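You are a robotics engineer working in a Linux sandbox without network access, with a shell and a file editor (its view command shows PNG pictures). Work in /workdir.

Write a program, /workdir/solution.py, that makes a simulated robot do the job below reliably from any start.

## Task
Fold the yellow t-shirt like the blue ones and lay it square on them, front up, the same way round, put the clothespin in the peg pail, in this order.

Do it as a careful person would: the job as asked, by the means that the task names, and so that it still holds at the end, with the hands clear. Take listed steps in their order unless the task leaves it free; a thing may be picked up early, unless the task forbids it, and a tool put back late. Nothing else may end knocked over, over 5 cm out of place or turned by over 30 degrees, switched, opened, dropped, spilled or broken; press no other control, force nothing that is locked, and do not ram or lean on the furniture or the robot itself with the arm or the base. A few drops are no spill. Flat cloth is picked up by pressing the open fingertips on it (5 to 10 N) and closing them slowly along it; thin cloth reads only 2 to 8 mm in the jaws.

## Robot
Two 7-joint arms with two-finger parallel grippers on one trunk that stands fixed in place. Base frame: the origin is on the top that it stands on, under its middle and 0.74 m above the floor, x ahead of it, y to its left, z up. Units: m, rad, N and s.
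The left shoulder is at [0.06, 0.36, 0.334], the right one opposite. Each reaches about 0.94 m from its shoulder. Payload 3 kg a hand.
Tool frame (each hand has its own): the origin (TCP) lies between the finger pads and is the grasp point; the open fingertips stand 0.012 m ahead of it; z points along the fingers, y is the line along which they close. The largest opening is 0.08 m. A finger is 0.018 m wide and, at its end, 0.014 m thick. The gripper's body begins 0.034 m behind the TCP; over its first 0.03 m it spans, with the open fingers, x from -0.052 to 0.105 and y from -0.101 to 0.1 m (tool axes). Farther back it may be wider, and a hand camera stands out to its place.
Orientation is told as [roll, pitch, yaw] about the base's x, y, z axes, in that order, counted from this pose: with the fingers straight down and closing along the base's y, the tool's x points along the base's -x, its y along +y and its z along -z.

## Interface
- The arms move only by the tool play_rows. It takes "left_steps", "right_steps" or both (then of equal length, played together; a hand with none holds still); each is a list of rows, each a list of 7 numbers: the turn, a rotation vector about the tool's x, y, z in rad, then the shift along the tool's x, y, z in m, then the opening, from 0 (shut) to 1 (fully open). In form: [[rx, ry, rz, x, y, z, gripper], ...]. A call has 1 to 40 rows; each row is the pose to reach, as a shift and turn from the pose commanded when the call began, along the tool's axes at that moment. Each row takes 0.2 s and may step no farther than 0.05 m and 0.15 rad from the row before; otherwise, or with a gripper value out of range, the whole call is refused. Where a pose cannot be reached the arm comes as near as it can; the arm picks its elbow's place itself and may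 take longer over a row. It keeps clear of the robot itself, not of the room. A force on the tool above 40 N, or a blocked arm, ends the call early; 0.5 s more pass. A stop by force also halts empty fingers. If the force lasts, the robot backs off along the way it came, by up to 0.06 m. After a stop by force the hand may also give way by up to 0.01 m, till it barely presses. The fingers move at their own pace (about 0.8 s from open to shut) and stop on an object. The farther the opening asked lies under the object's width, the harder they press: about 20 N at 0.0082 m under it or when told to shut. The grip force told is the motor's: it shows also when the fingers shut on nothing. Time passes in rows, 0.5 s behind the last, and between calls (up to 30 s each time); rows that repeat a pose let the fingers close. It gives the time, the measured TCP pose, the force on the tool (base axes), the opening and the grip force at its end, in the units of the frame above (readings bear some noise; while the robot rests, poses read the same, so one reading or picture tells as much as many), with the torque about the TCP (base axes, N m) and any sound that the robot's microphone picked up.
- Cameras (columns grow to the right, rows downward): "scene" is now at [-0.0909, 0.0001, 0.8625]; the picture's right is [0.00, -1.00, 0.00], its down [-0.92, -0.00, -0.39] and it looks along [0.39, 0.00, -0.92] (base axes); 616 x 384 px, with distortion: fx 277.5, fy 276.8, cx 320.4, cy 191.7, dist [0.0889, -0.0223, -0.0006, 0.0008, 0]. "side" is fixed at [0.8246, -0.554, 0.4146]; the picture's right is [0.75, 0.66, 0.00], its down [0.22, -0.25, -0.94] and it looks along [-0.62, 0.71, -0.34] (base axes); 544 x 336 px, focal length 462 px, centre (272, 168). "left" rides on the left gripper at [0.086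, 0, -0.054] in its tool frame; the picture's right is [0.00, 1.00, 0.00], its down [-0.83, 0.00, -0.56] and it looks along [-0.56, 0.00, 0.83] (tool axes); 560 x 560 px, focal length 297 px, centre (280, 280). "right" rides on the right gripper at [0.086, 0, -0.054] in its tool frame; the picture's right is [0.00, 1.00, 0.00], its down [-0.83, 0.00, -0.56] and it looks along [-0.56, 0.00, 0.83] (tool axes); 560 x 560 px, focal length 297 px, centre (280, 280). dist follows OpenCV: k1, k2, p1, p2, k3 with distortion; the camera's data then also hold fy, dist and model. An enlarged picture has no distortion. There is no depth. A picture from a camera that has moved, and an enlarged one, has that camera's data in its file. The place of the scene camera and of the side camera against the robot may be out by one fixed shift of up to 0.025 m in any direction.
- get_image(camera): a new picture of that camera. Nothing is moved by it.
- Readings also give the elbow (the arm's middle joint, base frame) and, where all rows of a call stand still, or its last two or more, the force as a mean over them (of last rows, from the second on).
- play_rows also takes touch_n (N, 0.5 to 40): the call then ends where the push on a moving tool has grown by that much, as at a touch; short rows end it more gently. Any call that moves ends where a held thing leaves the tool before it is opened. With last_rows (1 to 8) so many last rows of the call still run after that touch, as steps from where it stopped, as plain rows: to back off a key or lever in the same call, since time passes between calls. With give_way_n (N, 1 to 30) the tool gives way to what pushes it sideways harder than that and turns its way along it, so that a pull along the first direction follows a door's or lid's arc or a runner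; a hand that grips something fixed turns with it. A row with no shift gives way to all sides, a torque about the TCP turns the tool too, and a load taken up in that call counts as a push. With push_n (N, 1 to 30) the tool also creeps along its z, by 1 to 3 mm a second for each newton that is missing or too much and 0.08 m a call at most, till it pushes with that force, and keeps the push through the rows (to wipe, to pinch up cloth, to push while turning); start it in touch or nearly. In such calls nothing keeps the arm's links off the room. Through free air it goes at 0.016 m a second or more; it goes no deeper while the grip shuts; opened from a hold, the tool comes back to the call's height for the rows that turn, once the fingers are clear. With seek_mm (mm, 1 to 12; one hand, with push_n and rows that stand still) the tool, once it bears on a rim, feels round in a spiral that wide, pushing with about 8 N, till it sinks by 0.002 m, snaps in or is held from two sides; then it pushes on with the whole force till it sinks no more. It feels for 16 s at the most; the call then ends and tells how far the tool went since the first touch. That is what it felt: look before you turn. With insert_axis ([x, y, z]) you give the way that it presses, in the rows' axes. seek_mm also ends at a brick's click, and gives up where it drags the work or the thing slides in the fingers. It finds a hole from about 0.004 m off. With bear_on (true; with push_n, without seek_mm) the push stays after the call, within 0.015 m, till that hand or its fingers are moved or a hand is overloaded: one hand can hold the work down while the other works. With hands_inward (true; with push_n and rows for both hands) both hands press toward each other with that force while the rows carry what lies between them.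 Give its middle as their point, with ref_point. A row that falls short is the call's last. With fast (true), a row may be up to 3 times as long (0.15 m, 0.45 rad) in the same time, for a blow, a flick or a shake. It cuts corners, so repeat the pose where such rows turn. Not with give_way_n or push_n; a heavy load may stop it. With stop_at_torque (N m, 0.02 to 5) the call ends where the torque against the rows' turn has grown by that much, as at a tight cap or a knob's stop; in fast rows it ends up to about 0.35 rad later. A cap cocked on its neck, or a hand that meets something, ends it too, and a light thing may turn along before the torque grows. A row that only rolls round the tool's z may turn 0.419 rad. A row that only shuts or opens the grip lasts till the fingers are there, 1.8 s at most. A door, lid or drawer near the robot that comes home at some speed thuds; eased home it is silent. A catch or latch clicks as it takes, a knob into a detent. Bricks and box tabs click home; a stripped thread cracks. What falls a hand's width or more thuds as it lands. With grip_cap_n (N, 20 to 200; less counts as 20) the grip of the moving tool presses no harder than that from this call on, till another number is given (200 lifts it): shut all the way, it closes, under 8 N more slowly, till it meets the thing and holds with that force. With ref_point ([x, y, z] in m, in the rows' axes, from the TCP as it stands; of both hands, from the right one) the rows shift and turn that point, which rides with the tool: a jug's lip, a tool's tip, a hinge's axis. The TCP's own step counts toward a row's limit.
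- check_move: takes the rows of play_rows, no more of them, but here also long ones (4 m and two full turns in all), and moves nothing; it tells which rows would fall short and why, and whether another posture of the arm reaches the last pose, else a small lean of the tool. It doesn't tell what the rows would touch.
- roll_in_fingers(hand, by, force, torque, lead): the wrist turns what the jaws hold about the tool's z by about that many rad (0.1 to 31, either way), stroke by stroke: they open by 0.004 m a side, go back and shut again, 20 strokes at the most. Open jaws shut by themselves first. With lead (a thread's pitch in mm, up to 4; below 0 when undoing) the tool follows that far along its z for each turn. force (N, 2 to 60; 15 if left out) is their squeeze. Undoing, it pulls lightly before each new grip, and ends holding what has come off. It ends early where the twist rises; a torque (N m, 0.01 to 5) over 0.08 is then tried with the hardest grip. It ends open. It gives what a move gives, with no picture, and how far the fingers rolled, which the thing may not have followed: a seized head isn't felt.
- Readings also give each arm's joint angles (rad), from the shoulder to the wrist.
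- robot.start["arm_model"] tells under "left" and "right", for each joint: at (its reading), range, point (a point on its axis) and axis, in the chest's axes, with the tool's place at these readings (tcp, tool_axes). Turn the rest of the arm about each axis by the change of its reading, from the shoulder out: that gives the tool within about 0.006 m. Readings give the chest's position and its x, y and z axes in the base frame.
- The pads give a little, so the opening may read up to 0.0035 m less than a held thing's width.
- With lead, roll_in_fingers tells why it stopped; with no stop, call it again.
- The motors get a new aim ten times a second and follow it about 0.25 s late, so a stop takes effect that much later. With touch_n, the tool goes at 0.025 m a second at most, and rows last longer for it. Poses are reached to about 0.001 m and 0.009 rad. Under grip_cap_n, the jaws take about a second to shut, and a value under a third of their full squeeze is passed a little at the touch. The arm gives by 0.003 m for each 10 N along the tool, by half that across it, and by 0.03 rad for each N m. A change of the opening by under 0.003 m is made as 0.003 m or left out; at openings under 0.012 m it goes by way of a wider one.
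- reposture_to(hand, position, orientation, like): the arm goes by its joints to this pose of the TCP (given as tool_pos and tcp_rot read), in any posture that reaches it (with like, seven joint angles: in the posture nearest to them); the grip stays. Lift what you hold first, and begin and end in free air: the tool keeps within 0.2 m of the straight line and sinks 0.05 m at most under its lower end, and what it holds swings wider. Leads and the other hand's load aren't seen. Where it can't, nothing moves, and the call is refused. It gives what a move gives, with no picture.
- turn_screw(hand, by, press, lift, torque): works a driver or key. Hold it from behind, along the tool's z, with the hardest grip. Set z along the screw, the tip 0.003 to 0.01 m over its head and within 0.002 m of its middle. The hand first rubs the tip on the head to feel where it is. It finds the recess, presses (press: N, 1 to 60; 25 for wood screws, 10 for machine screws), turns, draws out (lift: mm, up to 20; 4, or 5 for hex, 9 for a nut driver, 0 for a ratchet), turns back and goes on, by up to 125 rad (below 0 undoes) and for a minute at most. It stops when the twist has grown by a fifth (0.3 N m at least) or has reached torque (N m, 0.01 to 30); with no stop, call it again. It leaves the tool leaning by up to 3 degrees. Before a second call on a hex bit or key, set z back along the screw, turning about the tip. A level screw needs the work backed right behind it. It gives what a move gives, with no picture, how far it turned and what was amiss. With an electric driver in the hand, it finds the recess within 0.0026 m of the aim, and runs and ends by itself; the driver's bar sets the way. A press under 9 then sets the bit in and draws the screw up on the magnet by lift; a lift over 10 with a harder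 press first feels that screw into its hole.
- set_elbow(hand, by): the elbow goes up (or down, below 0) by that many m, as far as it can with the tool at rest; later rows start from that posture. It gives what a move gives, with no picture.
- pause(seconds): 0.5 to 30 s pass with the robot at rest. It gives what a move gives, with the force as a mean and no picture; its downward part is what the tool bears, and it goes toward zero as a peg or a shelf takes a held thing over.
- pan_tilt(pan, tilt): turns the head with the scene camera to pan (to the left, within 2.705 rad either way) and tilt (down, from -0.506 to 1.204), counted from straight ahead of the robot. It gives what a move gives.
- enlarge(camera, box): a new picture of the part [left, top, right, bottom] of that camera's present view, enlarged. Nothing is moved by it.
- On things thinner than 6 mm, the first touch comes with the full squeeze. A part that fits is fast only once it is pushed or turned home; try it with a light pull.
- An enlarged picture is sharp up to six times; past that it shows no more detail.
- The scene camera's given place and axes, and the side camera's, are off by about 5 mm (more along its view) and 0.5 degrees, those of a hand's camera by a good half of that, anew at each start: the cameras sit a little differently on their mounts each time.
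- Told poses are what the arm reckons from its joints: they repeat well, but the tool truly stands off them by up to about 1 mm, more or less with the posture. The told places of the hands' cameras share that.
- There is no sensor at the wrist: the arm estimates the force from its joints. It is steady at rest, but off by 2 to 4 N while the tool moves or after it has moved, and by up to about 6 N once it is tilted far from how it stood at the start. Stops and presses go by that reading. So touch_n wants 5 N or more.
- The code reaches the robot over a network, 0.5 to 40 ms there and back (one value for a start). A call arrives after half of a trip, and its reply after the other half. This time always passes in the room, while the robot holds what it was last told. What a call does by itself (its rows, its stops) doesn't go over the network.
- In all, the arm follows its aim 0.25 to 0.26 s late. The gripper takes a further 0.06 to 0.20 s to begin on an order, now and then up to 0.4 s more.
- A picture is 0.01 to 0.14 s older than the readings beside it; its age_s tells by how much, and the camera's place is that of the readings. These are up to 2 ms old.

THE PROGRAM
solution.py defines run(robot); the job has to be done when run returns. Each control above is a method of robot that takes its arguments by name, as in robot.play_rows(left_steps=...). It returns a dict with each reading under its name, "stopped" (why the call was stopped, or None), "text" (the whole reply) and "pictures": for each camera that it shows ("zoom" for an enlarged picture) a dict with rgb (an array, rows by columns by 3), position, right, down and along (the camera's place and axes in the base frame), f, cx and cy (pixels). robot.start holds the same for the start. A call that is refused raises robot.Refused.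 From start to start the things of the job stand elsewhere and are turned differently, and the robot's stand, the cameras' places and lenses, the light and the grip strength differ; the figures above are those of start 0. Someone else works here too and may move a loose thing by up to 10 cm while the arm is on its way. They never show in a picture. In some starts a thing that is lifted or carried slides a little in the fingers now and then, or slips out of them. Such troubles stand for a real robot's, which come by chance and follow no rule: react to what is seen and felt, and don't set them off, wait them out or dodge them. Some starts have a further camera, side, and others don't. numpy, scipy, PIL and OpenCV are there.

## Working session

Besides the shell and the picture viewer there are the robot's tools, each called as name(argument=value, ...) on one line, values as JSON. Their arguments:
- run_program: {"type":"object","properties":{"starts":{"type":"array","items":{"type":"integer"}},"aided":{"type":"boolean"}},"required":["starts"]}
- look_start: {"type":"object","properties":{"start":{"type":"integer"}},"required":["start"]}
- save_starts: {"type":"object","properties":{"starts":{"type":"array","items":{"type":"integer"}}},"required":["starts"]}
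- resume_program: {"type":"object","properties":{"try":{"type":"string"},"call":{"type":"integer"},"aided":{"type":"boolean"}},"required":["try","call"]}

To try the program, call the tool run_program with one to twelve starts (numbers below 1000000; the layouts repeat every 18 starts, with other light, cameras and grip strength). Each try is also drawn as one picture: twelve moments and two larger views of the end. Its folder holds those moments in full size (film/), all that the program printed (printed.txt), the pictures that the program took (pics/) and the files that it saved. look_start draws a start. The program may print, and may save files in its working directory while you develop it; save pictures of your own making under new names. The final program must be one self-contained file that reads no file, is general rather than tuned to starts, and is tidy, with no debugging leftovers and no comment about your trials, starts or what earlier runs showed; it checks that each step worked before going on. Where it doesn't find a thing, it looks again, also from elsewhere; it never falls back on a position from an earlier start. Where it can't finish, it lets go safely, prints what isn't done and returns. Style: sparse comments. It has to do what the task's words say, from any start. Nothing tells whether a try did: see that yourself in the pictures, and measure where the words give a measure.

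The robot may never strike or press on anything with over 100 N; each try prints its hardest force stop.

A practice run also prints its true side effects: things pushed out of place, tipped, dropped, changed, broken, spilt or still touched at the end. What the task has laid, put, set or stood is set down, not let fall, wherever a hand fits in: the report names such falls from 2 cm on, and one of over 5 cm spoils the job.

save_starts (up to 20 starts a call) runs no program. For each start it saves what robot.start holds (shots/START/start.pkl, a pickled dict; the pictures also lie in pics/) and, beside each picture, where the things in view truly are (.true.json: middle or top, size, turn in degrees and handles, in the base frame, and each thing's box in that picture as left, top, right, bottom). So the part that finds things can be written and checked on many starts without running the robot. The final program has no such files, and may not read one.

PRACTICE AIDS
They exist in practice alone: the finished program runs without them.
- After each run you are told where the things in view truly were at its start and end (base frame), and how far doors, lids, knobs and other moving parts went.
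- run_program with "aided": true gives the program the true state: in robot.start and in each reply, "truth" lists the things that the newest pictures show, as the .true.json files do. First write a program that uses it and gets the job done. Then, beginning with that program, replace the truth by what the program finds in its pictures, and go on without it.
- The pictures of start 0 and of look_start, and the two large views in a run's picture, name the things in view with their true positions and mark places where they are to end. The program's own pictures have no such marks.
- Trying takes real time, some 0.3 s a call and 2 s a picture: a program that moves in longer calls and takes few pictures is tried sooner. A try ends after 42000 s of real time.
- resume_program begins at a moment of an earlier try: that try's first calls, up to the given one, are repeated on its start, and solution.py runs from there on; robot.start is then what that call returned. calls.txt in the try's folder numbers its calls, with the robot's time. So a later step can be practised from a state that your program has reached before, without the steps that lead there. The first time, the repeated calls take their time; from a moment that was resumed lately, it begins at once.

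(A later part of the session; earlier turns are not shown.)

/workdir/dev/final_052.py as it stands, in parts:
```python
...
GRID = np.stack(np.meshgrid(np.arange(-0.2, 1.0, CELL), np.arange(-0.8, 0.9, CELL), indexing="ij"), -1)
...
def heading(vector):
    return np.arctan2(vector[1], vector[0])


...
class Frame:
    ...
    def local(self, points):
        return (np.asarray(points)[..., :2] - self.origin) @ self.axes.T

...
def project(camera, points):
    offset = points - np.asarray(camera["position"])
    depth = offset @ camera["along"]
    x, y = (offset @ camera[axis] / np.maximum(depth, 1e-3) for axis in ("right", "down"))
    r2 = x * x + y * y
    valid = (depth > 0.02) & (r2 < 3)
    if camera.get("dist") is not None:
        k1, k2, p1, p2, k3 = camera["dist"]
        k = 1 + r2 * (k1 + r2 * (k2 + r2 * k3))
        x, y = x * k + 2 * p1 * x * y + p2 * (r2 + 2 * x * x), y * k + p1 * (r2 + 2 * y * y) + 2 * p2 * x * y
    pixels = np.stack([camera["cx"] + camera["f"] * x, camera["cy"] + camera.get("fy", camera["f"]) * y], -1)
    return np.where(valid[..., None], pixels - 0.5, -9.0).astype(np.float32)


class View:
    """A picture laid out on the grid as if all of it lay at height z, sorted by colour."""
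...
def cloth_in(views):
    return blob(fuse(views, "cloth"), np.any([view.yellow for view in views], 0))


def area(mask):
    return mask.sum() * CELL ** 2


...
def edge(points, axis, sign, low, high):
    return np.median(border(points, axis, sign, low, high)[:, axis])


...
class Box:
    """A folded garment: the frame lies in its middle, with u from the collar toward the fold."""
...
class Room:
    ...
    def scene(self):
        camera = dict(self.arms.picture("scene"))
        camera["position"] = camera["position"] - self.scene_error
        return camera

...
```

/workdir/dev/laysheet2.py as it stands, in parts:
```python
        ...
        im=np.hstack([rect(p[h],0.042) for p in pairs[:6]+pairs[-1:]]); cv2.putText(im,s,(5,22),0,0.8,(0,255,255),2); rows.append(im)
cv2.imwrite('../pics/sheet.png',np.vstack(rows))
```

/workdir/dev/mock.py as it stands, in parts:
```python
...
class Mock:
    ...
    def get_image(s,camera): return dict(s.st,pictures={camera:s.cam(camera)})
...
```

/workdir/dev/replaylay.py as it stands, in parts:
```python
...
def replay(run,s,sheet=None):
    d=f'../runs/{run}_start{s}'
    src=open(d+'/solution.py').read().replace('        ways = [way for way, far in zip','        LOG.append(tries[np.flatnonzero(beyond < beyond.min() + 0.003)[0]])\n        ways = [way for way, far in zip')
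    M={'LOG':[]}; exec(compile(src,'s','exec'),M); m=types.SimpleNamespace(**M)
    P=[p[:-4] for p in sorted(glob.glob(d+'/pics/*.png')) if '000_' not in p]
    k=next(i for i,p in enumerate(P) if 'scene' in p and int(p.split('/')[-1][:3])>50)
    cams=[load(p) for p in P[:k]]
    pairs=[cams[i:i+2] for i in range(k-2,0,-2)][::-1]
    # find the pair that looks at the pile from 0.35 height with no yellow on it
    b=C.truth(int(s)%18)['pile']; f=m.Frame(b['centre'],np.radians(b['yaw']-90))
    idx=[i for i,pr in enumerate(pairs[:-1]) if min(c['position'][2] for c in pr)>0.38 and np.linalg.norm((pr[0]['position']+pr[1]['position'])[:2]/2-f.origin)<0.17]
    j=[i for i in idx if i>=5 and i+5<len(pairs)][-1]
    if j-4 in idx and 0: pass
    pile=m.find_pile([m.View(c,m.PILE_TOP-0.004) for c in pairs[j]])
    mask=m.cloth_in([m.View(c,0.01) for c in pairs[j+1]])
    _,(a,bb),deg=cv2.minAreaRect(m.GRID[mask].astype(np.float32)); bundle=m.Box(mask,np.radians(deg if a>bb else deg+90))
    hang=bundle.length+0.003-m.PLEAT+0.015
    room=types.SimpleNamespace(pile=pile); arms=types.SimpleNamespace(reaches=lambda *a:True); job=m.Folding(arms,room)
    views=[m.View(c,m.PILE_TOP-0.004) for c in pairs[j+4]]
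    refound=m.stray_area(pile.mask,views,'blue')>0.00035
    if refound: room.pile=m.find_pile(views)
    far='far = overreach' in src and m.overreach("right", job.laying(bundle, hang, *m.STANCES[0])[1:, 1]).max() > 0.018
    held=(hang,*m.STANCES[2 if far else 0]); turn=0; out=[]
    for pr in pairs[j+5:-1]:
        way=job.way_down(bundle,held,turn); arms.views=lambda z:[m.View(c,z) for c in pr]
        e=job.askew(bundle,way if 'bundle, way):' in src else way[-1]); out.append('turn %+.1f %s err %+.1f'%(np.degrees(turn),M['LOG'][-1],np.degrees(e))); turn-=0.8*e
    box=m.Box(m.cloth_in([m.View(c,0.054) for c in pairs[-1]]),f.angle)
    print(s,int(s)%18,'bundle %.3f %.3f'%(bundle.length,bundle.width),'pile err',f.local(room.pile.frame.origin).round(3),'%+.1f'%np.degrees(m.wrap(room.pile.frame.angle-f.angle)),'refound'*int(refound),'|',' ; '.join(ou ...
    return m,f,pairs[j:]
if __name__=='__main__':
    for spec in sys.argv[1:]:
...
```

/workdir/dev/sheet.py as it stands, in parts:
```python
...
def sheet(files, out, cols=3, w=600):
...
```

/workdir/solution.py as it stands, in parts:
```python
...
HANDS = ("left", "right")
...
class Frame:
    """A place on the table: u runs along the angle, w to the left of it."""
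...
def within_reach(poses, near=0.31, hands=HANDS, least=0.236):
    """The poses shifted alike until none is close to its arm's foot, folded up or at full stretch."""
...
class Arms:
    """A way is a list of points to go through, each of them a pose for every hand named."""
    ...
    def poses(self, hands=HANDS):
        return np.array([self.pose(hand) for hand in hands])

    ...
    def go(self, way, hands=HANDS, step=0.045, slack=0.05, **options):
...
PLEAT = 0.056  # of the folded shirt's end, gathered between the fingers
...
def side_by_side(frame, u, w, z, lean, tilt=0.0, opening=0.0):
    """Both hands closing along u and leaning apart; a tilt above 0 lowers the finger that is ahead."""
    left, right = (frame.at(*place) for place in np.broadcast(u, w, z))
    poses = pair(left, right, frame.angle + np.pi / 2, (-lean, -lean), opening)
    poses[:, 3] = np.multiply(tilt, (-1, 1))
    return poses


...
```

View /workdir/pics/sheet.png

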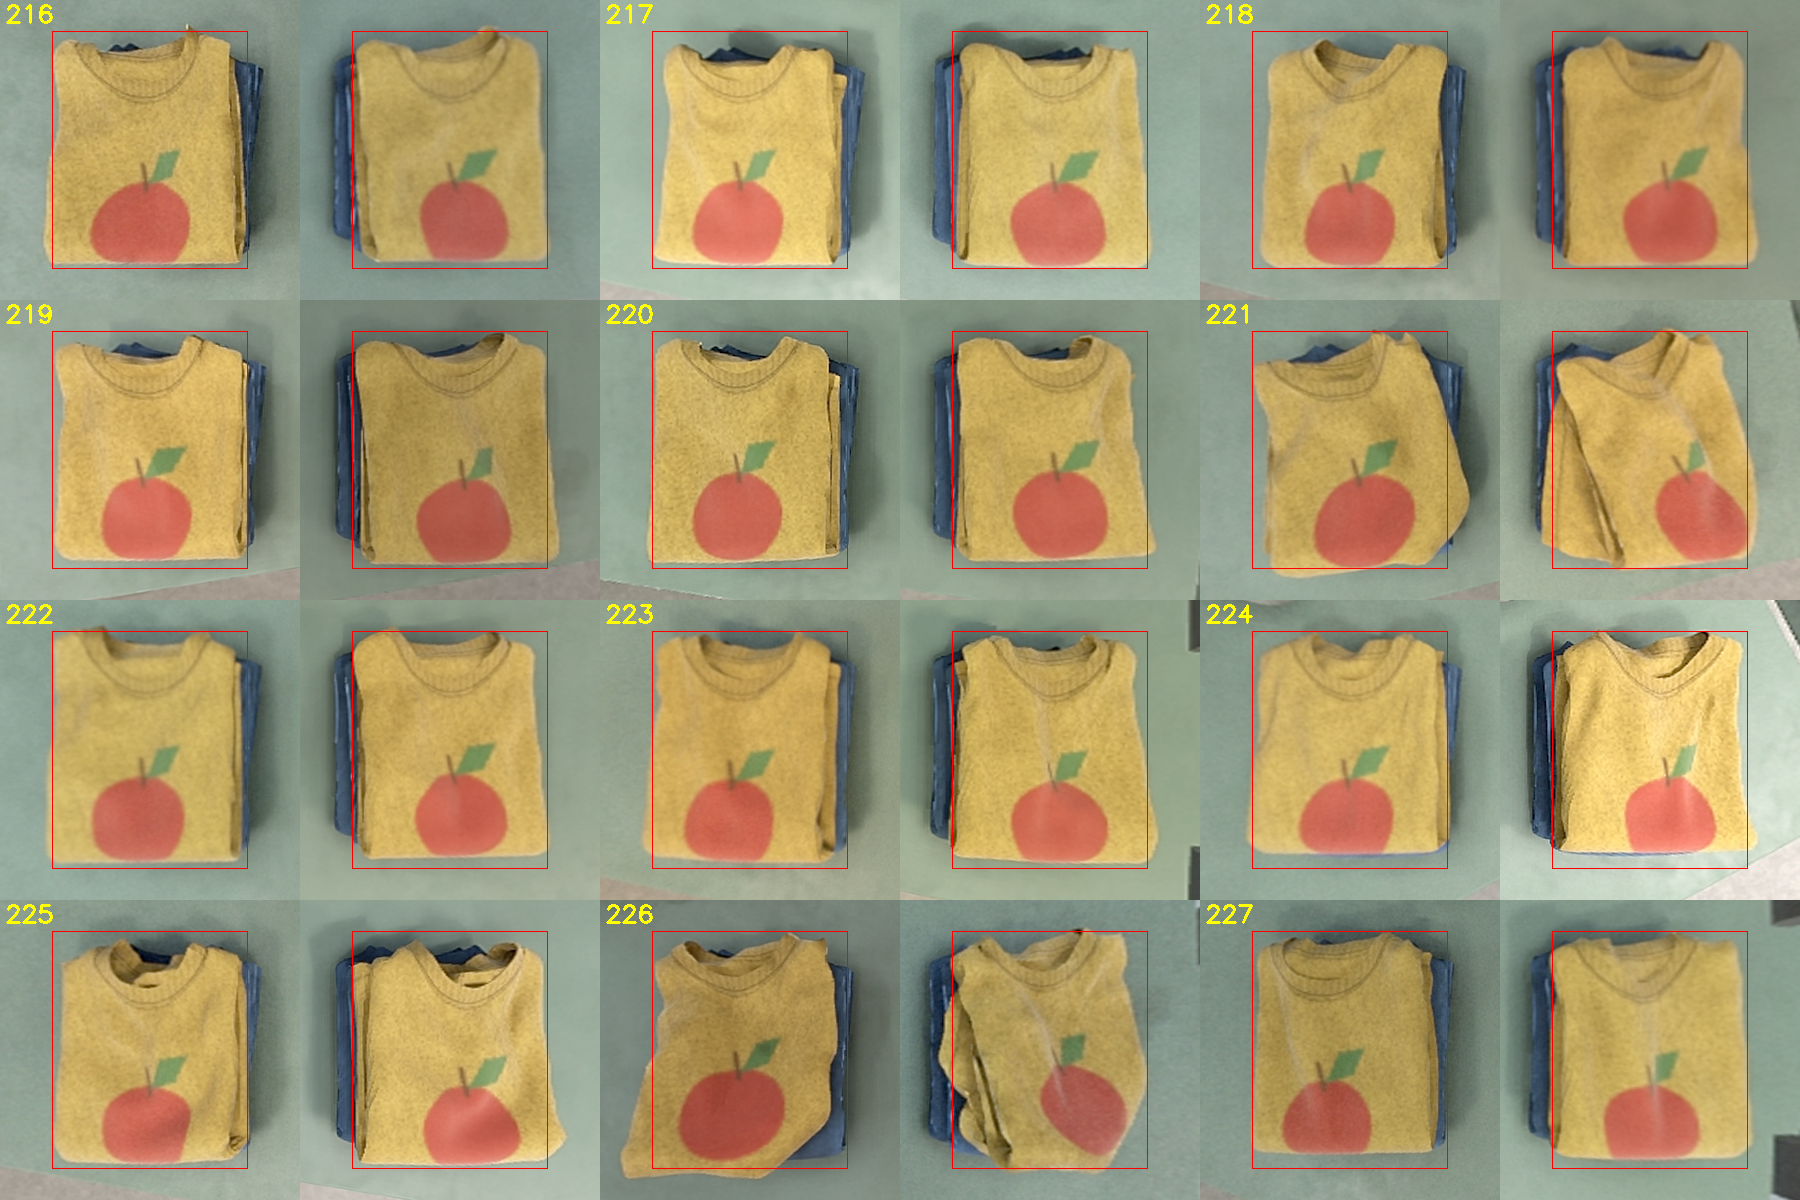

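```bash
cd /workdir/dev; cat > rawsheet.py <<'E'
from replaylay import *
rows=[]
for spec in sys.argv[1:]:
    run,s=spec.split(':'); m,f,pairs=replay(run,s)
    for h in (0,1):
        im=np.hstack([cv2.resize(np.clip(255*(p[h]['rgb'][...,::-1]/255.)**0.75,0,255).astype(np.uint8),(360,360),interpolation=cv2.INTER_AREA) for p in pairs[1:6]]); cv2.putText(im,s+'LR'[h],(5,22),0,0.8,(0,0,255),2); rows.append(im)
cv2.imwrite('../pics/sheet.png',np.vstack(rows))
E
python rawsheet.py 052:221 052:226
```

```text
221 5 bundle 0.215 0.180 pile err [ 0.001 -0.002] +0.1  | turn +0.0 (0, 0, 0) err -13.4 ; turn +10.7 (0, 0, 0) err -4.4 ; turn +14.3 (0, 0, 0) err +1.8 | final [0.005 0.003] +6.3 size 0.220 0.190
226 10 bundle 0.227 0.179 pile err [ 0.004 -0.004] +0.2  | turn +0.0 (0, 0.008, 0.008) err -6.9 ; turn +5.5 (0, 0.008, 0.008) err +1.2 | final [ 0.004 -0.007] +0.1 size 0.227 0.183
```

View /workdir/pics/sheet.png

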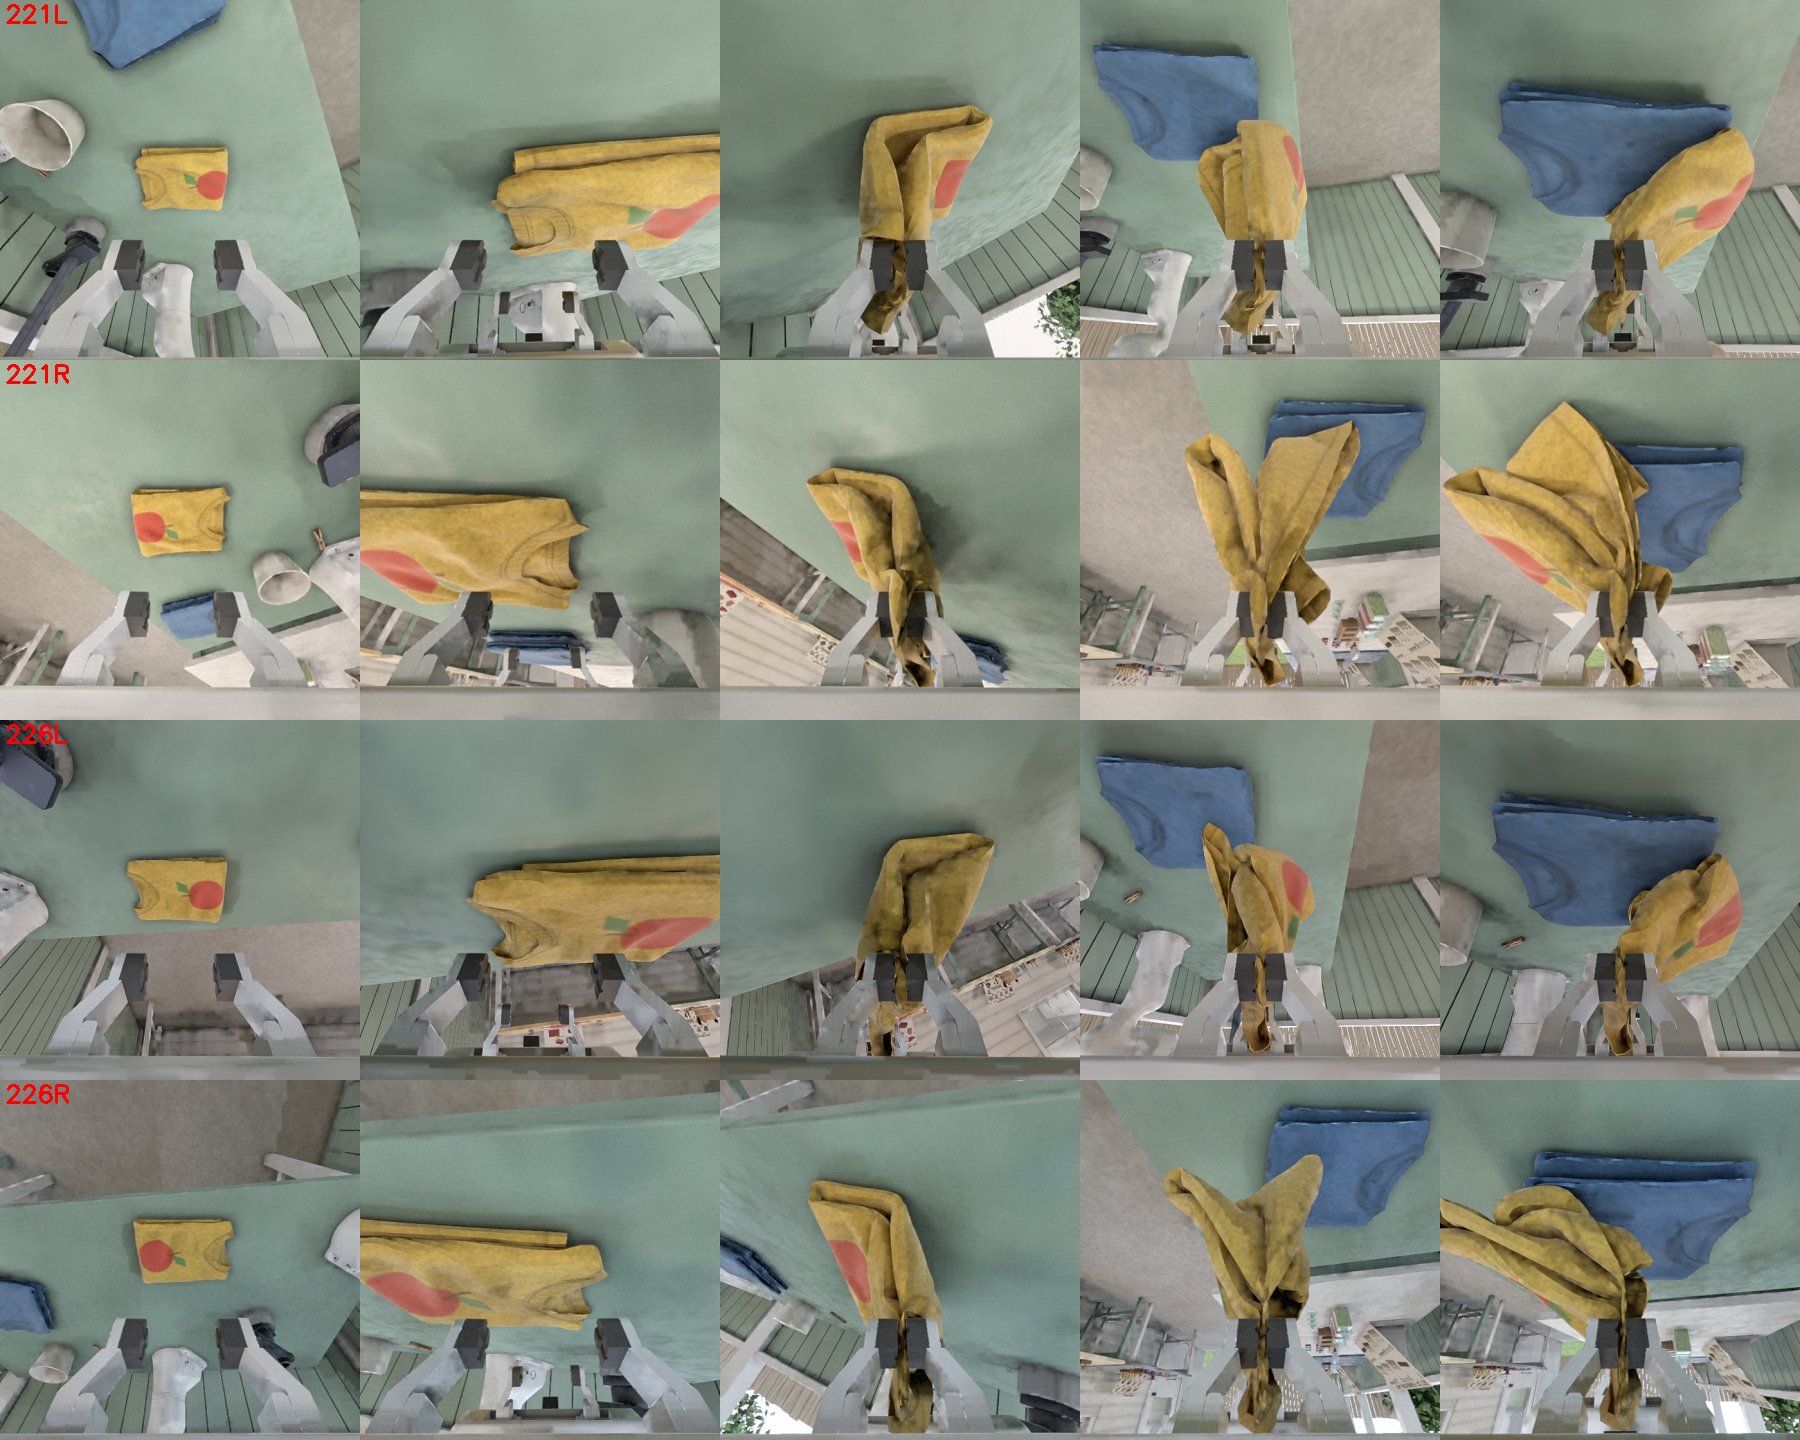

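```bash
cd /workdir/dev; cat > hemoff.py <<'E'
import sys, json, glob, types, pickle, numpy as np, cv2, cam as C
from multiprocessing import Pool
M={}; exec(compile(open('final_052.py').read(),'s','exec'),M); m=types.SimpleNamespace(**M)
def load(p):
    c=json.load(open(p+'.json')); c={k:(np.array(v) if isinstance(v,list) else v) for k,v in c.items()}
    c['rgb']=cv2.imread(p+'.png')[...,::-1].copy(); return c
def job(d):
    s=d.split('start')[1]
    P=[p[:-4] for p in sorted(glob.glob(d+'/pics/*.png')) if '000_' not in p and 'scene' not in p]
    S=[p[:-4] for p in sorted(glob.glob(d+'/pics/*scene.png')) if int(p.split('/')[-1][:3])>50]
    P=[p for p in P if p<S[0]]; names=[P[i:i+2] for i in range(0,len(P),2)]
    pairs=[[load(p) for p in pr] for pr in names]
    high=[i for i,pr in enumerate(pairs) if min(c['position'][2] for c in pr)>0.38]
    areas={i:m.area(m.cloth_in([m.View(c,0.007) for c in pairs[i]])) for i in high}
    strip=[i for i in high if 0.065<areas[i]<0.095][-1]
    out=[]
    for b in [i for i in high if i>strip and i-1 in high and i+2<len(pairs)]:
        smask=m.cloth_in([m.View(c,0.005) for c in pairs[strip]]); mask=m.cloth_in([m.View(c,0.01) for c in pairs[b]])
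        mid=m.GRID[mask].mean(0); box=m.Box(mask,m.heading(m.GRID[smask].mean(0)-mid)); f=box.frame
        col=[m.edge(box.points,0,-1,w-0.008,w+0.008) for w in (0.07,-0.07)]
        sp=f.local(m.GRID[smask]); hem=[m.edge(sp,0,-1,w-0.008,w+0.008) for w in (0.07,-0.07)]
        sides=[m.edge(sp,1,g,hem[0]+0.01,hem[0]+0.05) for g in (1,-1)]
        outer=np.mean(col)-0.003
        out.append(dict(d=d,s=s,frame=(f.origin,f.angle),outer=outer,col=col,hem=hem,sides=sides,length=box.length,names=names[b:b+5]))
    return out
if __name__=='__main__':
    D=[d for r in sys.argv[1:] for d in sorted(glob.glob(f'../runs/{r}_start*'))]
    with Pool(8) as p: R=[o for out in p.map(job,D) for o in out]
    pickle.dump(R,open('hemoff.pkl','wb'))
    for o in sorted(R,key=lambda o:-(max(o['hem'])-o['outer'])):
        print(o['s'],'L%d'%(int(o['s'])%18),'hem-outer %+.0f %+.0f'%tuple(1000*(np.array(o['hem'])-o['outer'])),'sides %.0f %.0f'%tuple(1000*np.array(o['sides'])),'len %.0f'%(1000*o['length']))
E
timeout 570 python hemoff.py 046 047 048 052
```

```text
220 L4 hem-outer +18 +19 sides 85 -81 len 221
226 L10 hem-outer +16 +10 sides 82 -86 len 227
155 L11 hem-outer +15 +14 sides 90 -81 len 225
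209 L11 hem-outer +15 +8 sides 85 -78 len 216
130 L4 hem-outer +13 +13 sides 83 -90 len 227
217 L1 hem-outer +12 +9 sides 83 -86 len 221
199 L1 hem-outer +9 +12 sides 86 -80 len 216
137 L11 hem-outer +11 +4 sides 85 -81 len 220
219 L3 hem-outer +5 +11 sides 81 -87 len 218
222 L6 hem-outer +9 +8 sides 85 -88 len 220
183 L3 hem-outer +5 +9 sides 85 -86 len 216
122 L14 hem-outer +9 +2 sides 88 -79 len 218
186 L6 hem-outer +1 +8 sides 96 -77 len 215
136 L10 hem-outer +1 +7 sides 94 -85 len 209
212 L14 hem-outer +7 +5 sides 91 -78 len 214
223 L7 hem-outer +6 -1 sides 84 -82 len 218
163 L1 hem-outer +4 +6 sides 90 -80 len 220
161 L17 hem-outer +5 +2 sides 85 -84 len 218
218 L2 hem-outer +4 -1 sides 78 -82 len 216
128 L2 hem-outer +4 -1 sides 88 -80 len 220
130 L4 hem-outer +1 +4 sides 79 -94 len 221
156 L12 hem-outer +4 +3 sides 88 -82 len 221
172 L10 hem-outer +3 +0 sides 89 -82 len 217
123 L15 hem-outer +3 -1 sides 84 -86 len 214
151 L7 hem-outer +2 -1 sides 87 -86 len 215
152 L8 hem-outer -10 +2 sides 83 -88 len 211
133 L7 hem-outer +1 -1 sides 87 -84 len 214
145 L1 hem-outer -3 +1 sides 86 -86 len 211
157 L13 hem-outer -0 +1 sides 89 -85 len 216
187 L7 hem-outer +1 -0 sides 84 -87 len 217
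194 L14 hem-outer +0 +0 sides 85 -92 len 214
197 L17 hem-outer +0 -6 sides 88 -87 len 218
221 L5 hem-outer -3 +0 sides 86 -91 len 217
216 L0 hem-outer -2 +0 sides 87 -78 len 220
120 L12 hem-outer -0 -3 sides 94 -83 len 220
125 L17 hem-outer -6 -1 sides 93 -70 len 216
124 L16 hem-outer -2 -6 sides 81 -80 len 219
181 L1 hem-outer -3 -4 sides 83 -79 len 218
180 L0 hem-outer -8 -3 sides 89 -85 len 210
158 L14 hem-outer -3 -4 sides 84 -82 len 214
227 L11 hem-outer -3 -3 sides 81 -83 len 216
121 L13 hem-outer -7 -4 sides 82 -90 len 211
225 L9 hem-outer -6 -4 sides 88 -86 len 211
224 L8 hem-outer -8 -4 sides 79 -92 len 213
154 L10 hem-outer -5 -6 sides 87 -81 len 213
173 L11 hem-outer -7 -5 sides 82 -88 len 211
191 L11 hem-outer -9 -6 sides 83 -86 len 215
190 L10 hem-outer -7 -8 sides 86 -83 len 208
134 L8 hem-outer -8 -7 sides 86 -84 len 210
```

```bash
cd /workdir/dev; cat > gripsheet.py <<'E'
import pickle,sys,cv2,numpy as np
R=pickle.load(open('hemoff.pkl','rb')); k=int(sys.argv[1]); box=eval(sys.argv[2]); W=int(sys.argv[3]); tiles=[]
for s in sys.argv[4:]:
    o=next(o for o in R if o['s']==s); ims=[]
    for h in (0,1):
        im=cv2.imread(o['names'][k][h]+'.png')[box[1]:box[3],box[0]:box[2]]
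        if h: im=im[:,::-1]
        im=cv2.resize(np.clip(255*(im/255.)**0.65,0,255).astype(np.uint8),(W,int(W*im.shape[0]/im.shape[1])),interpolation=cv2.INTER_CUBIC); cv2.putText(im,s+'LR'[h],(3,18),0,0.6,(0,0,255),2); ims.append(im)
    tiles.append(np.hstack(ims))
n=1800//(2*W); tiles+=[tiles[0]*0]*(-len(tiles)%n)
cv2.imwrite('../pics/sheet.png',np.vstack([np.hstack(tiles[i:i+n]) for i in range(0,len(tiles),n)]))
E
python gripsheet.py 2 "(180,270,380,540)" 225 221 226 130 220 155 209 216 218 222 224 225 227 217 219 223 190
```

```text
(no output)
```

View /workdir/pics/sheet.png

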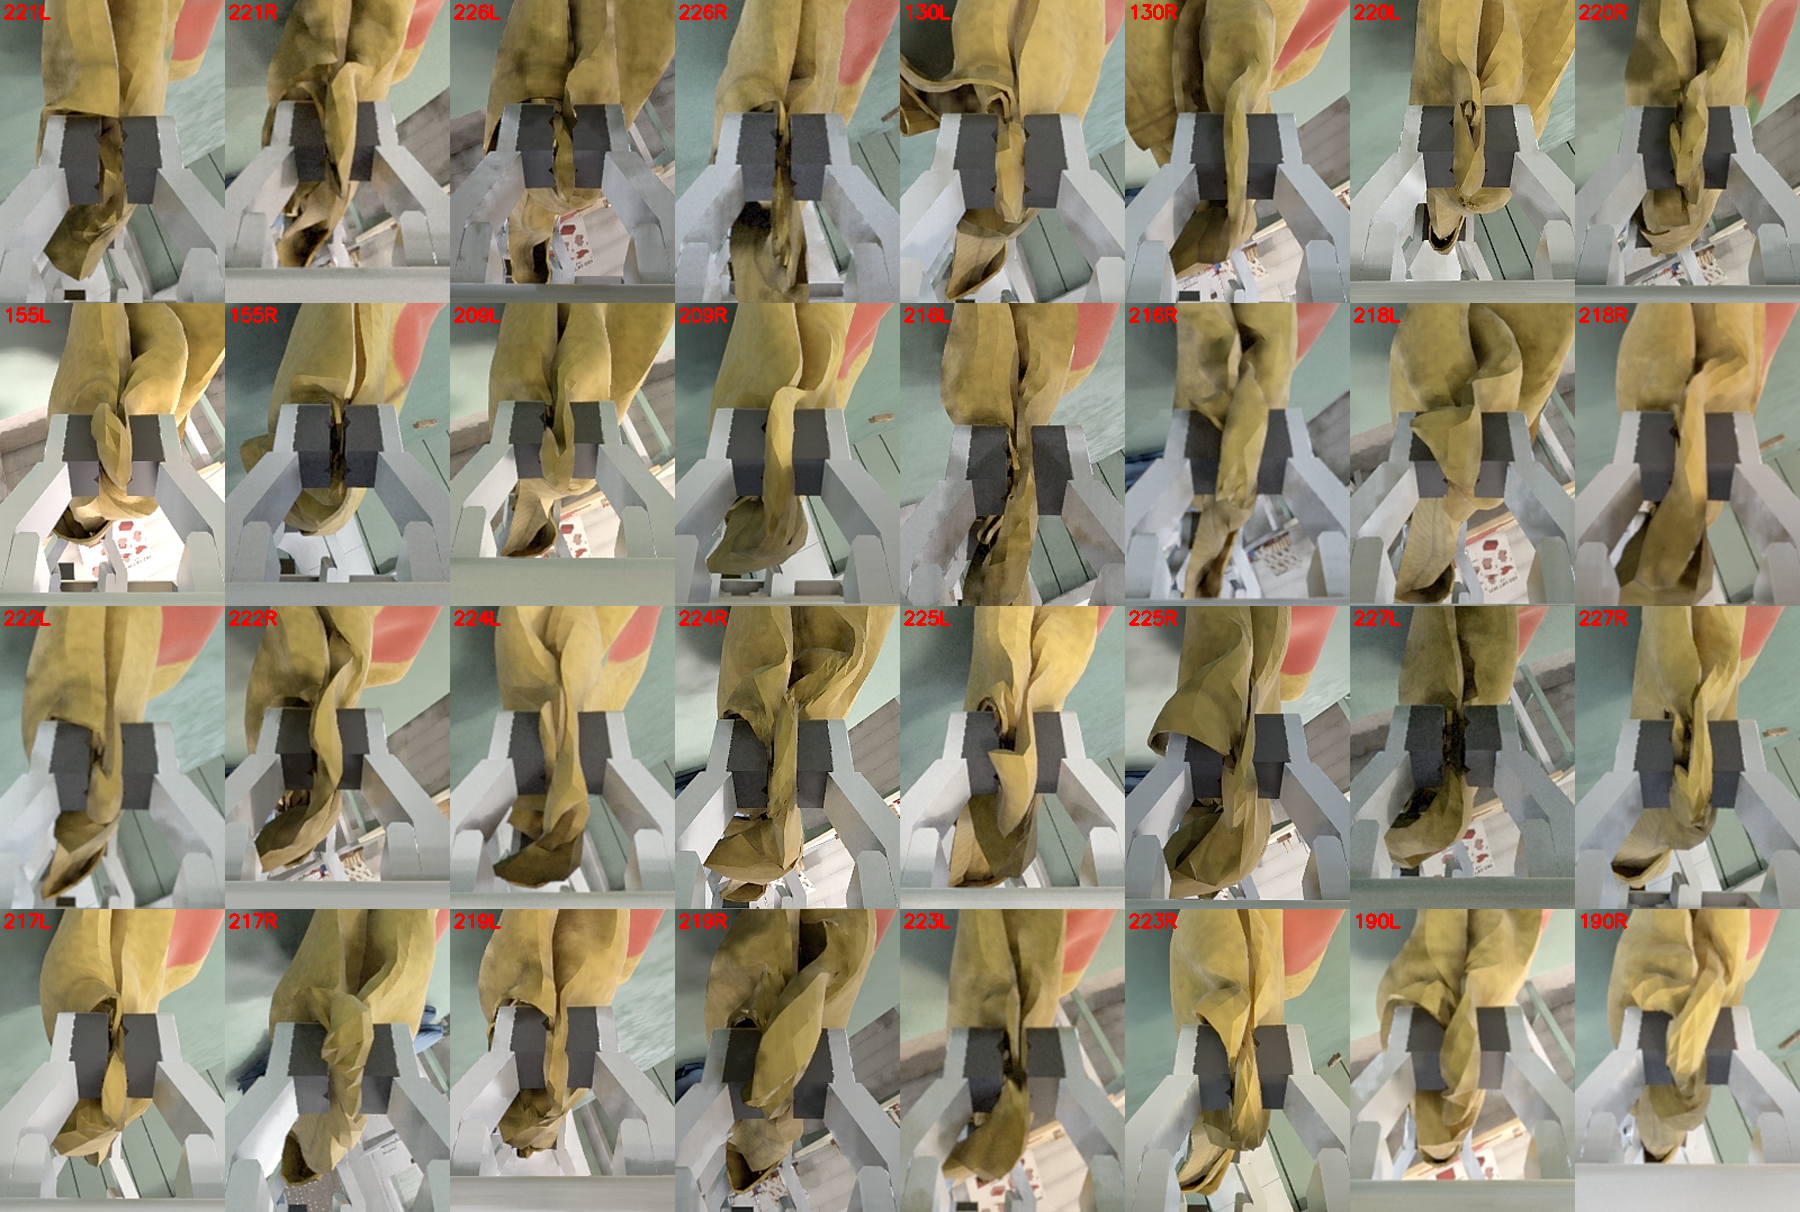

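```bash
cd /workdir/dev; cat y_debug.py 2>/dev/null | head -5; sed -n 1,60p src/y_debug.py | cut -c1-170; cat > probe_hang.py <<'E'


def things(state):
    t = state["truth"]
    return {o["name"]: o for o in (t["things"] if isinstance(t, dict) else t)}


def run(robot):
    arms = Arms(robot)
    arms.opening = dict.fromkeys(HANDS, 0.0)
    start = arms.poses()
    spread = np.linalg.norm(start[0, :2] - start[1, :2]) / 2
    lean = 0.34 if spread > 0.075 else 0.28
    spread = 0.078 if spread > 0.075 else 0.07
    frame = Frame(start[:, :2].mean(0), heading(start[0] - start[1]) - np.pi / 2)
    hang, outer = 0.178, -PLEAT
    print("start", start.round(3).tolist(), [robot.start[h + "_opening"] for h in HANDS])
    stages = ((0.055, 0.07, 0.7), (0.1, 0.11, 1), (0.125, 0.145, 1), (0.145, 0.17, 1), (PLEAT + 0.6 * hang, 0.015 + hang, 1), (0.175, 0.24, 0.85), (PLEAT + 0.75 * hang, 0.29, 0.7), (PLEAT + 0.75 * hang, 0.29, 0))
    tiles = []
    for ahead, z, share in stages:
        arms.go([within_reach(side_by_side(frame, outer + ahead, (spread, -spread), z, lean, share * -0.4), 0)], step=0.035)
        replies = [robot.get_image(camera=h) for h in HANDS]
        shirt = next(o for n, o in things(replies[0]).items() if "yellow" in n or "tee" in n)
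        mid = arms.poses()[:, :3].mean(0)
        c = np.array(shirt["own_corners"])[:2]
        print(z, "open", [arms.state[h + "_opening"] for h in HANDS], "hem", [np.r_[frame.local(p) - frame.local(mid), p[2] - mid[2]].round(3).tolist() for p in c])
        tiles.append(np.vstack([cv2.resize(r["pictures"][h]["rgb"][..., ::-1], (225, 225)) for r, h in zip(replies, HANDS)]))
    cv2.imwrite("stages.png", np.hstack(tiles))
E
cat final_052.py probe_hang.py > ../solution.py
```

```text
import time as _time, pickle as _pickle
_T0 = _time.time()
_N = [0]
def _fmt(v):
    if isinstance(v, (float, np.floating)): return "%.3f" % v
    if isinstance(v, np.ndarray) and v.dtype.kind == "f": return str(np.round(v, 3).tolist())
    return str(v)
def note(tag, **kw):
    print("##", tag, " ".join(f"{k}={_fmt(v)}" for k, v in kw.items()), flush=True)
def trace(arms, hands, part):
    L = arms.state
    print(f"t={L['time']} wall={_time.time()-_T0:.0f} rows={0 if part is None else len(part)} stop={L['stopped']}")
    for i, h in enumerate(hands):
        err = "" if part is None else " err %.3f/%.2f" % (np.linalg.norm(arms.pose(h)[:3] - part[-1, i, :3]), np.abs(wrap(arms.pose(h)[3:6] - part[-1, i, 3:6])).max())
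        print("   ", h[0], _fmt(arms.pose(h)[:6]), err, "F", np.round(L[h + "_contact_force"], 0).tolist(), "op", L[h + "_opening"], "q", np.round(L[h + "_joint angles"],
    head = L["text"].split("\n")[0]
    if L["stopped"] or "short" in L["text"]: print("    TEXT", L["text"][:500].replace("\n", " | "))
def snap(job, tag):
    _N[0] += 1
    print("-- snap", _N[0], tag)
    tiles = []
    for cam in ("side", "left", "right"):
        try: im = job.arms.robot.get_image(camera=cam)["pictures"][cam]["rgb"]
        except Exception: continue
        tiles.append(cv2.resize(im, (im.shape[1] * 336 // im.shape[0], 336), interpolation=cv2.INTER_AREA))
    im = np.ascontiguousarray(np.hstack(tiles)[..., ::-1])
    cv2.putText(im, f"{_N[0]} {tag}", (5, 20), 0, 0.7, (255, 255, 255), 2)
    cv2.imwrite(f"snap_{_N[0]:02d}_{tag.replace(' ', '_')}.png", im)
def show(tag, job, mask, views, frame):
    _N[0] += 1
    print("-- show", _N[0], tag, "frame", _fmt(frame.origin), "%.1f" % np.degrees(frame.angle))
    _pickle.dump([v.camera for v in views], open(f"cams_{_N[0]:02d}_{tag}.pkl", "wb"))
    c = GRID[mask].mean(0); f = Frame(c, frame.angle); R = 0.29 if area(mask) > 0.06 else 0.16
    s = np.linspace(-R, R, 560)
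    P = f.origin + s[:, None, None] * f.axes[0] + s[None, :, None] * f.axes[1]
    z = {"pile": 0.04, "laid": 0.055, "landed": 0.046, "bundle": 0.01}.get(tag, 0.004)
    tiles = []
    for v in views:
        im = cv2.remap(v.camera["rgb"], project(v.camera, np.dstack([P, np.full(P.shape[:2], z)])), None, cv2.INTER_LINEAR)[..., ::-1].copy()
        m = lookup(mask, P).astype(np.uint8)
        cv2.drawContours(im, cv2.findContours(m, cv2.RETR_EXTERNAL, cv2.CHAIN_APPROX_NONE)[0], -1, (255, 0, 255), 1)
        def px(p): return tuple(int(x) for x in ((f.local(p) + R) / (2 * R) * 559)[::-1])
        cv2.line(im, px(frame.at(-0.3, 0)), px(frame.at(0.5, 0)), (255, 255, 255), 1)
        if tag in ("landed", "laid", "pile", "bundle"):
            cv2.polylines(im, [np.array([px(frame.at(a * 0.1145, b * 0.0945)) for a, b in [(1, 1), (1, -1), (-1, -1), (-1, 1)]])], True, (0, 0, 255))
        tiles.append(im)
    im = np.hstack(tiles)
    cv2.putText(im, f"{_N[0]} {tag}", (5, 20), 0, 0.7, (255, 255, 255), 2)
    cv2.imwrite(f"show_{_N[0]:02d}_{tag}.png", im)
def keep(tag, job, hand):
    _N[0] += 1
    _pickle.dump(dict(camera=job.arms.picture(hand), pail=job.room.pail), open(f"{tag}_{_N[0]:02d}.pkl", "wb"))
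import sys
PIN_ONLY = False
def truth(job, tag):
    t = job.arms.robot.get_image(camera="scene").get("truth") or []
    for one in (t["things"] if isinstance(t, dict) else t):
        if "shirt" in one.get("name", ""): print("## truth", tag, {k: v for k, v in one.items() if k != "box"})
VAR = {}
```

resume_program(try="052_start221", call=71, aided=true)

```text
start 221: the program ran to its end; ended at 136 s after 24 calls; force stops 1, the hardest at 40 N; side effects: small tee is still touched; picture: runs/053_start221/film.png
truly, at the start (base frame, m): small yellow t-shirt middle [0.36, -0.145, 0.002], its own corners (two of the hem, then the upper outer ends) [[0.613, -0.277, 0.002], [0.566, 0.053, 0.002], [0.211, 0.089, 0.003], [0.282, -0.411, 0.003]], the middle of its top edge [0.159, -0.173, 0.002], 100% lying open; clothespin middle [0.077, 0.225, 0.005], turned 90.0 degrees; peg pail middle [0.209, 0.248, 0.043], turned -83.0 degrees; small folded blue t-shirt middle [0.496, 0.315, 0.031], turned 76.0 degrees; small folded blue t-shirt middle [0.487, 0.315, 0.01], turned 74.0 degrees
truly, at the end (base frame, m): small yellow t-shirt middle [0.41, -0.068, 0.205], its own corners (two of the hem, then the upper outer ends) [[0.389, -0.076, 0.299], [0.408, -0.032, 0.281], [0.376, -0.126, 0.239], [0.392, -0.052, 0.19]], the middle of its top edge [0.378, -0.073, 0.3], 9% lying open; clothespin middle [0.077, 0.225, 0.005], turned 90.0 degrees; peg pail middle [0.209, 0.248, 0.043], turned -83.0 degrees; small folded blue t-shirt middle [0.496, 0.315, 0.031], turned 76.0 degrees; small folded blue t-shirt middle [0.487, 0.315, 0.01], turned 74.0 degrees
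start [[0.336, 0.07, 0.018, 0.113, -0.284, -2.183, 0.0], [0.258, -0.04, 0.019, -0.124, -0.274, 0.96, 0.0]] [0.005, 0.0065]
0.07 open [0.0048, 0.006] hem [[-0.011, -0.021, 0.006], [-0.013, 0.027, -0.012]]
0.11 open [0.0048, 0.006] hem [[-0.01, -0.021, 0.006], [-0.011, 0.026, -0.013]]
0.145 open [0.0048, 0.006] hem [[-0.01, -0.022, 0.005], [-0.011, 0.026, -0.013]]
0.17 open [0.0048, 0.006] hem [[-0.009, -0.022, 0.006], [-0.01, 0.026, -0.013]]
0.193 open [0.0048, 0.006] hem [[-0.01, -0.021, 0.006], [-0.01, 0.025, -0.013]]
0.24 open [0.0048, 0.006] hem [[-0.01, -0.022, 0.006], [-0.011, 0.026, -0.013]]
0.29 open [0.0048, 0.006] hem [[-0.009, -0.021, 0.008], [-0.013, 0.026, -0.012]]
0.29 open [0.0048, 0.006] hem [[-0.007, -0.022, 0.009], [-0.016, 0.026, -0.009]]
```

resume_program(try="052_start226", call=67, aided=true)

```text
start 226: the program ran to its end; ended at 126 s after 24 calls; force stops 0; side effects: small tee is still touched; picture: runs/054_start226/film.png
truly, at the start (base frame, m): small yellow t-shirt middle [0.339, 0.105, 0.002], its own corners (two of the hem, then the upper outer ends) [[0.385, -0.177, 0.002], [0.621, 0.058, 0.002], [0.437, 0.364, 0.003], [0.08, 0.008, 0.003]], the middle of its top edge [0.196, 0.248, 0.002], 100% lying open; clothespin middle [0.298, 0.483, 0.005], turned -27.0 degrees; peg pail middle [0.406, 0.596, 0.043], turned 78.0 degrees; small folded blue t-shirt middle [0.604, 0.413, 0.031], turned 30.0 degrees; small folded blue t-shirt middle [0.598, 0.42, 0.01], turned 28.0 degrees
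truly, at the end (base frame, m): small yellow t-shirt middle [0.409, 0.01, 0.208], its own corners (two of the hem, then the upper outer ends) [[0.4, -0.019, 0.283], [0.392, 0.001, 0.276], [0.439, -0.037, 0.239], [0.37, 0.058, 0.251]], the middle of its top edge [0.388, -0.011, 0.281], 9% lying open; clothespin middle [0.298, 0.483, 0.005], turned -27.0 degrees; peg pail middle [0.406, 0.596, 0.043], turned 78.0 degrees
start [[0.254, -0.034, 0.017, 0.119, -0.339, -0.832, 0.0], [0.353, -0.143, 0.017, -0.122, -0.342, 2.312, 0.0]] [0.0067, 0.004]
0.07 open [0.0065, 0.004] hem [[-0.011, -0.014, -0.015], [-0.0, 0.006, -0.017]]
0.11 open [0.0065, 0.004] hem [[-0.009, -0.014, -0.01], [0.001, 0.007, -0.014]]
0.145 open [0.0065, 0.004] hem [[-0.01, -0.014, -0.008], [0.0, 0.007, -0.013]]
0.17 open [0.0065, 0.004] hem [[-0.009, -0.014, -0.008], [0.001, 0.007, -0.013]]
0.193 open [0.0065, 0.004] hem [[-0.008, -0.015, -0.008], [0.002, 0.007, -0.013]]
0.24 open [0.0065, 0.004] hem [[-0.011, -0.014, -0.008], [-0.0, 0.007, -0.013]]
0.29 open [0.0065, 0.004] hem [[-0.01, -0.015, -0.007], [-0.001, 0.007, -0.013]]
0.29 open [0.0064, 0.004] hem [[-0.015, -0.014, -0.007], [-0.008, 0.006, -0.014]]
```

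```bash
cd /workdir/dev; cp final_052.py ../solution.py; python - <<'E'
import cv2,glob,numpy as np
P=sorted(glob.glob('../runs/05[34]*/**/stages.png',recursive=True)); print(P)
cv2.imwrite('../pics/sheet.png',np.vstack([cv2.imread(p) for p in P]))
E
```

```text
['../runs/053_start221/stages.png', '../runs/054_start226/stages.png']
```

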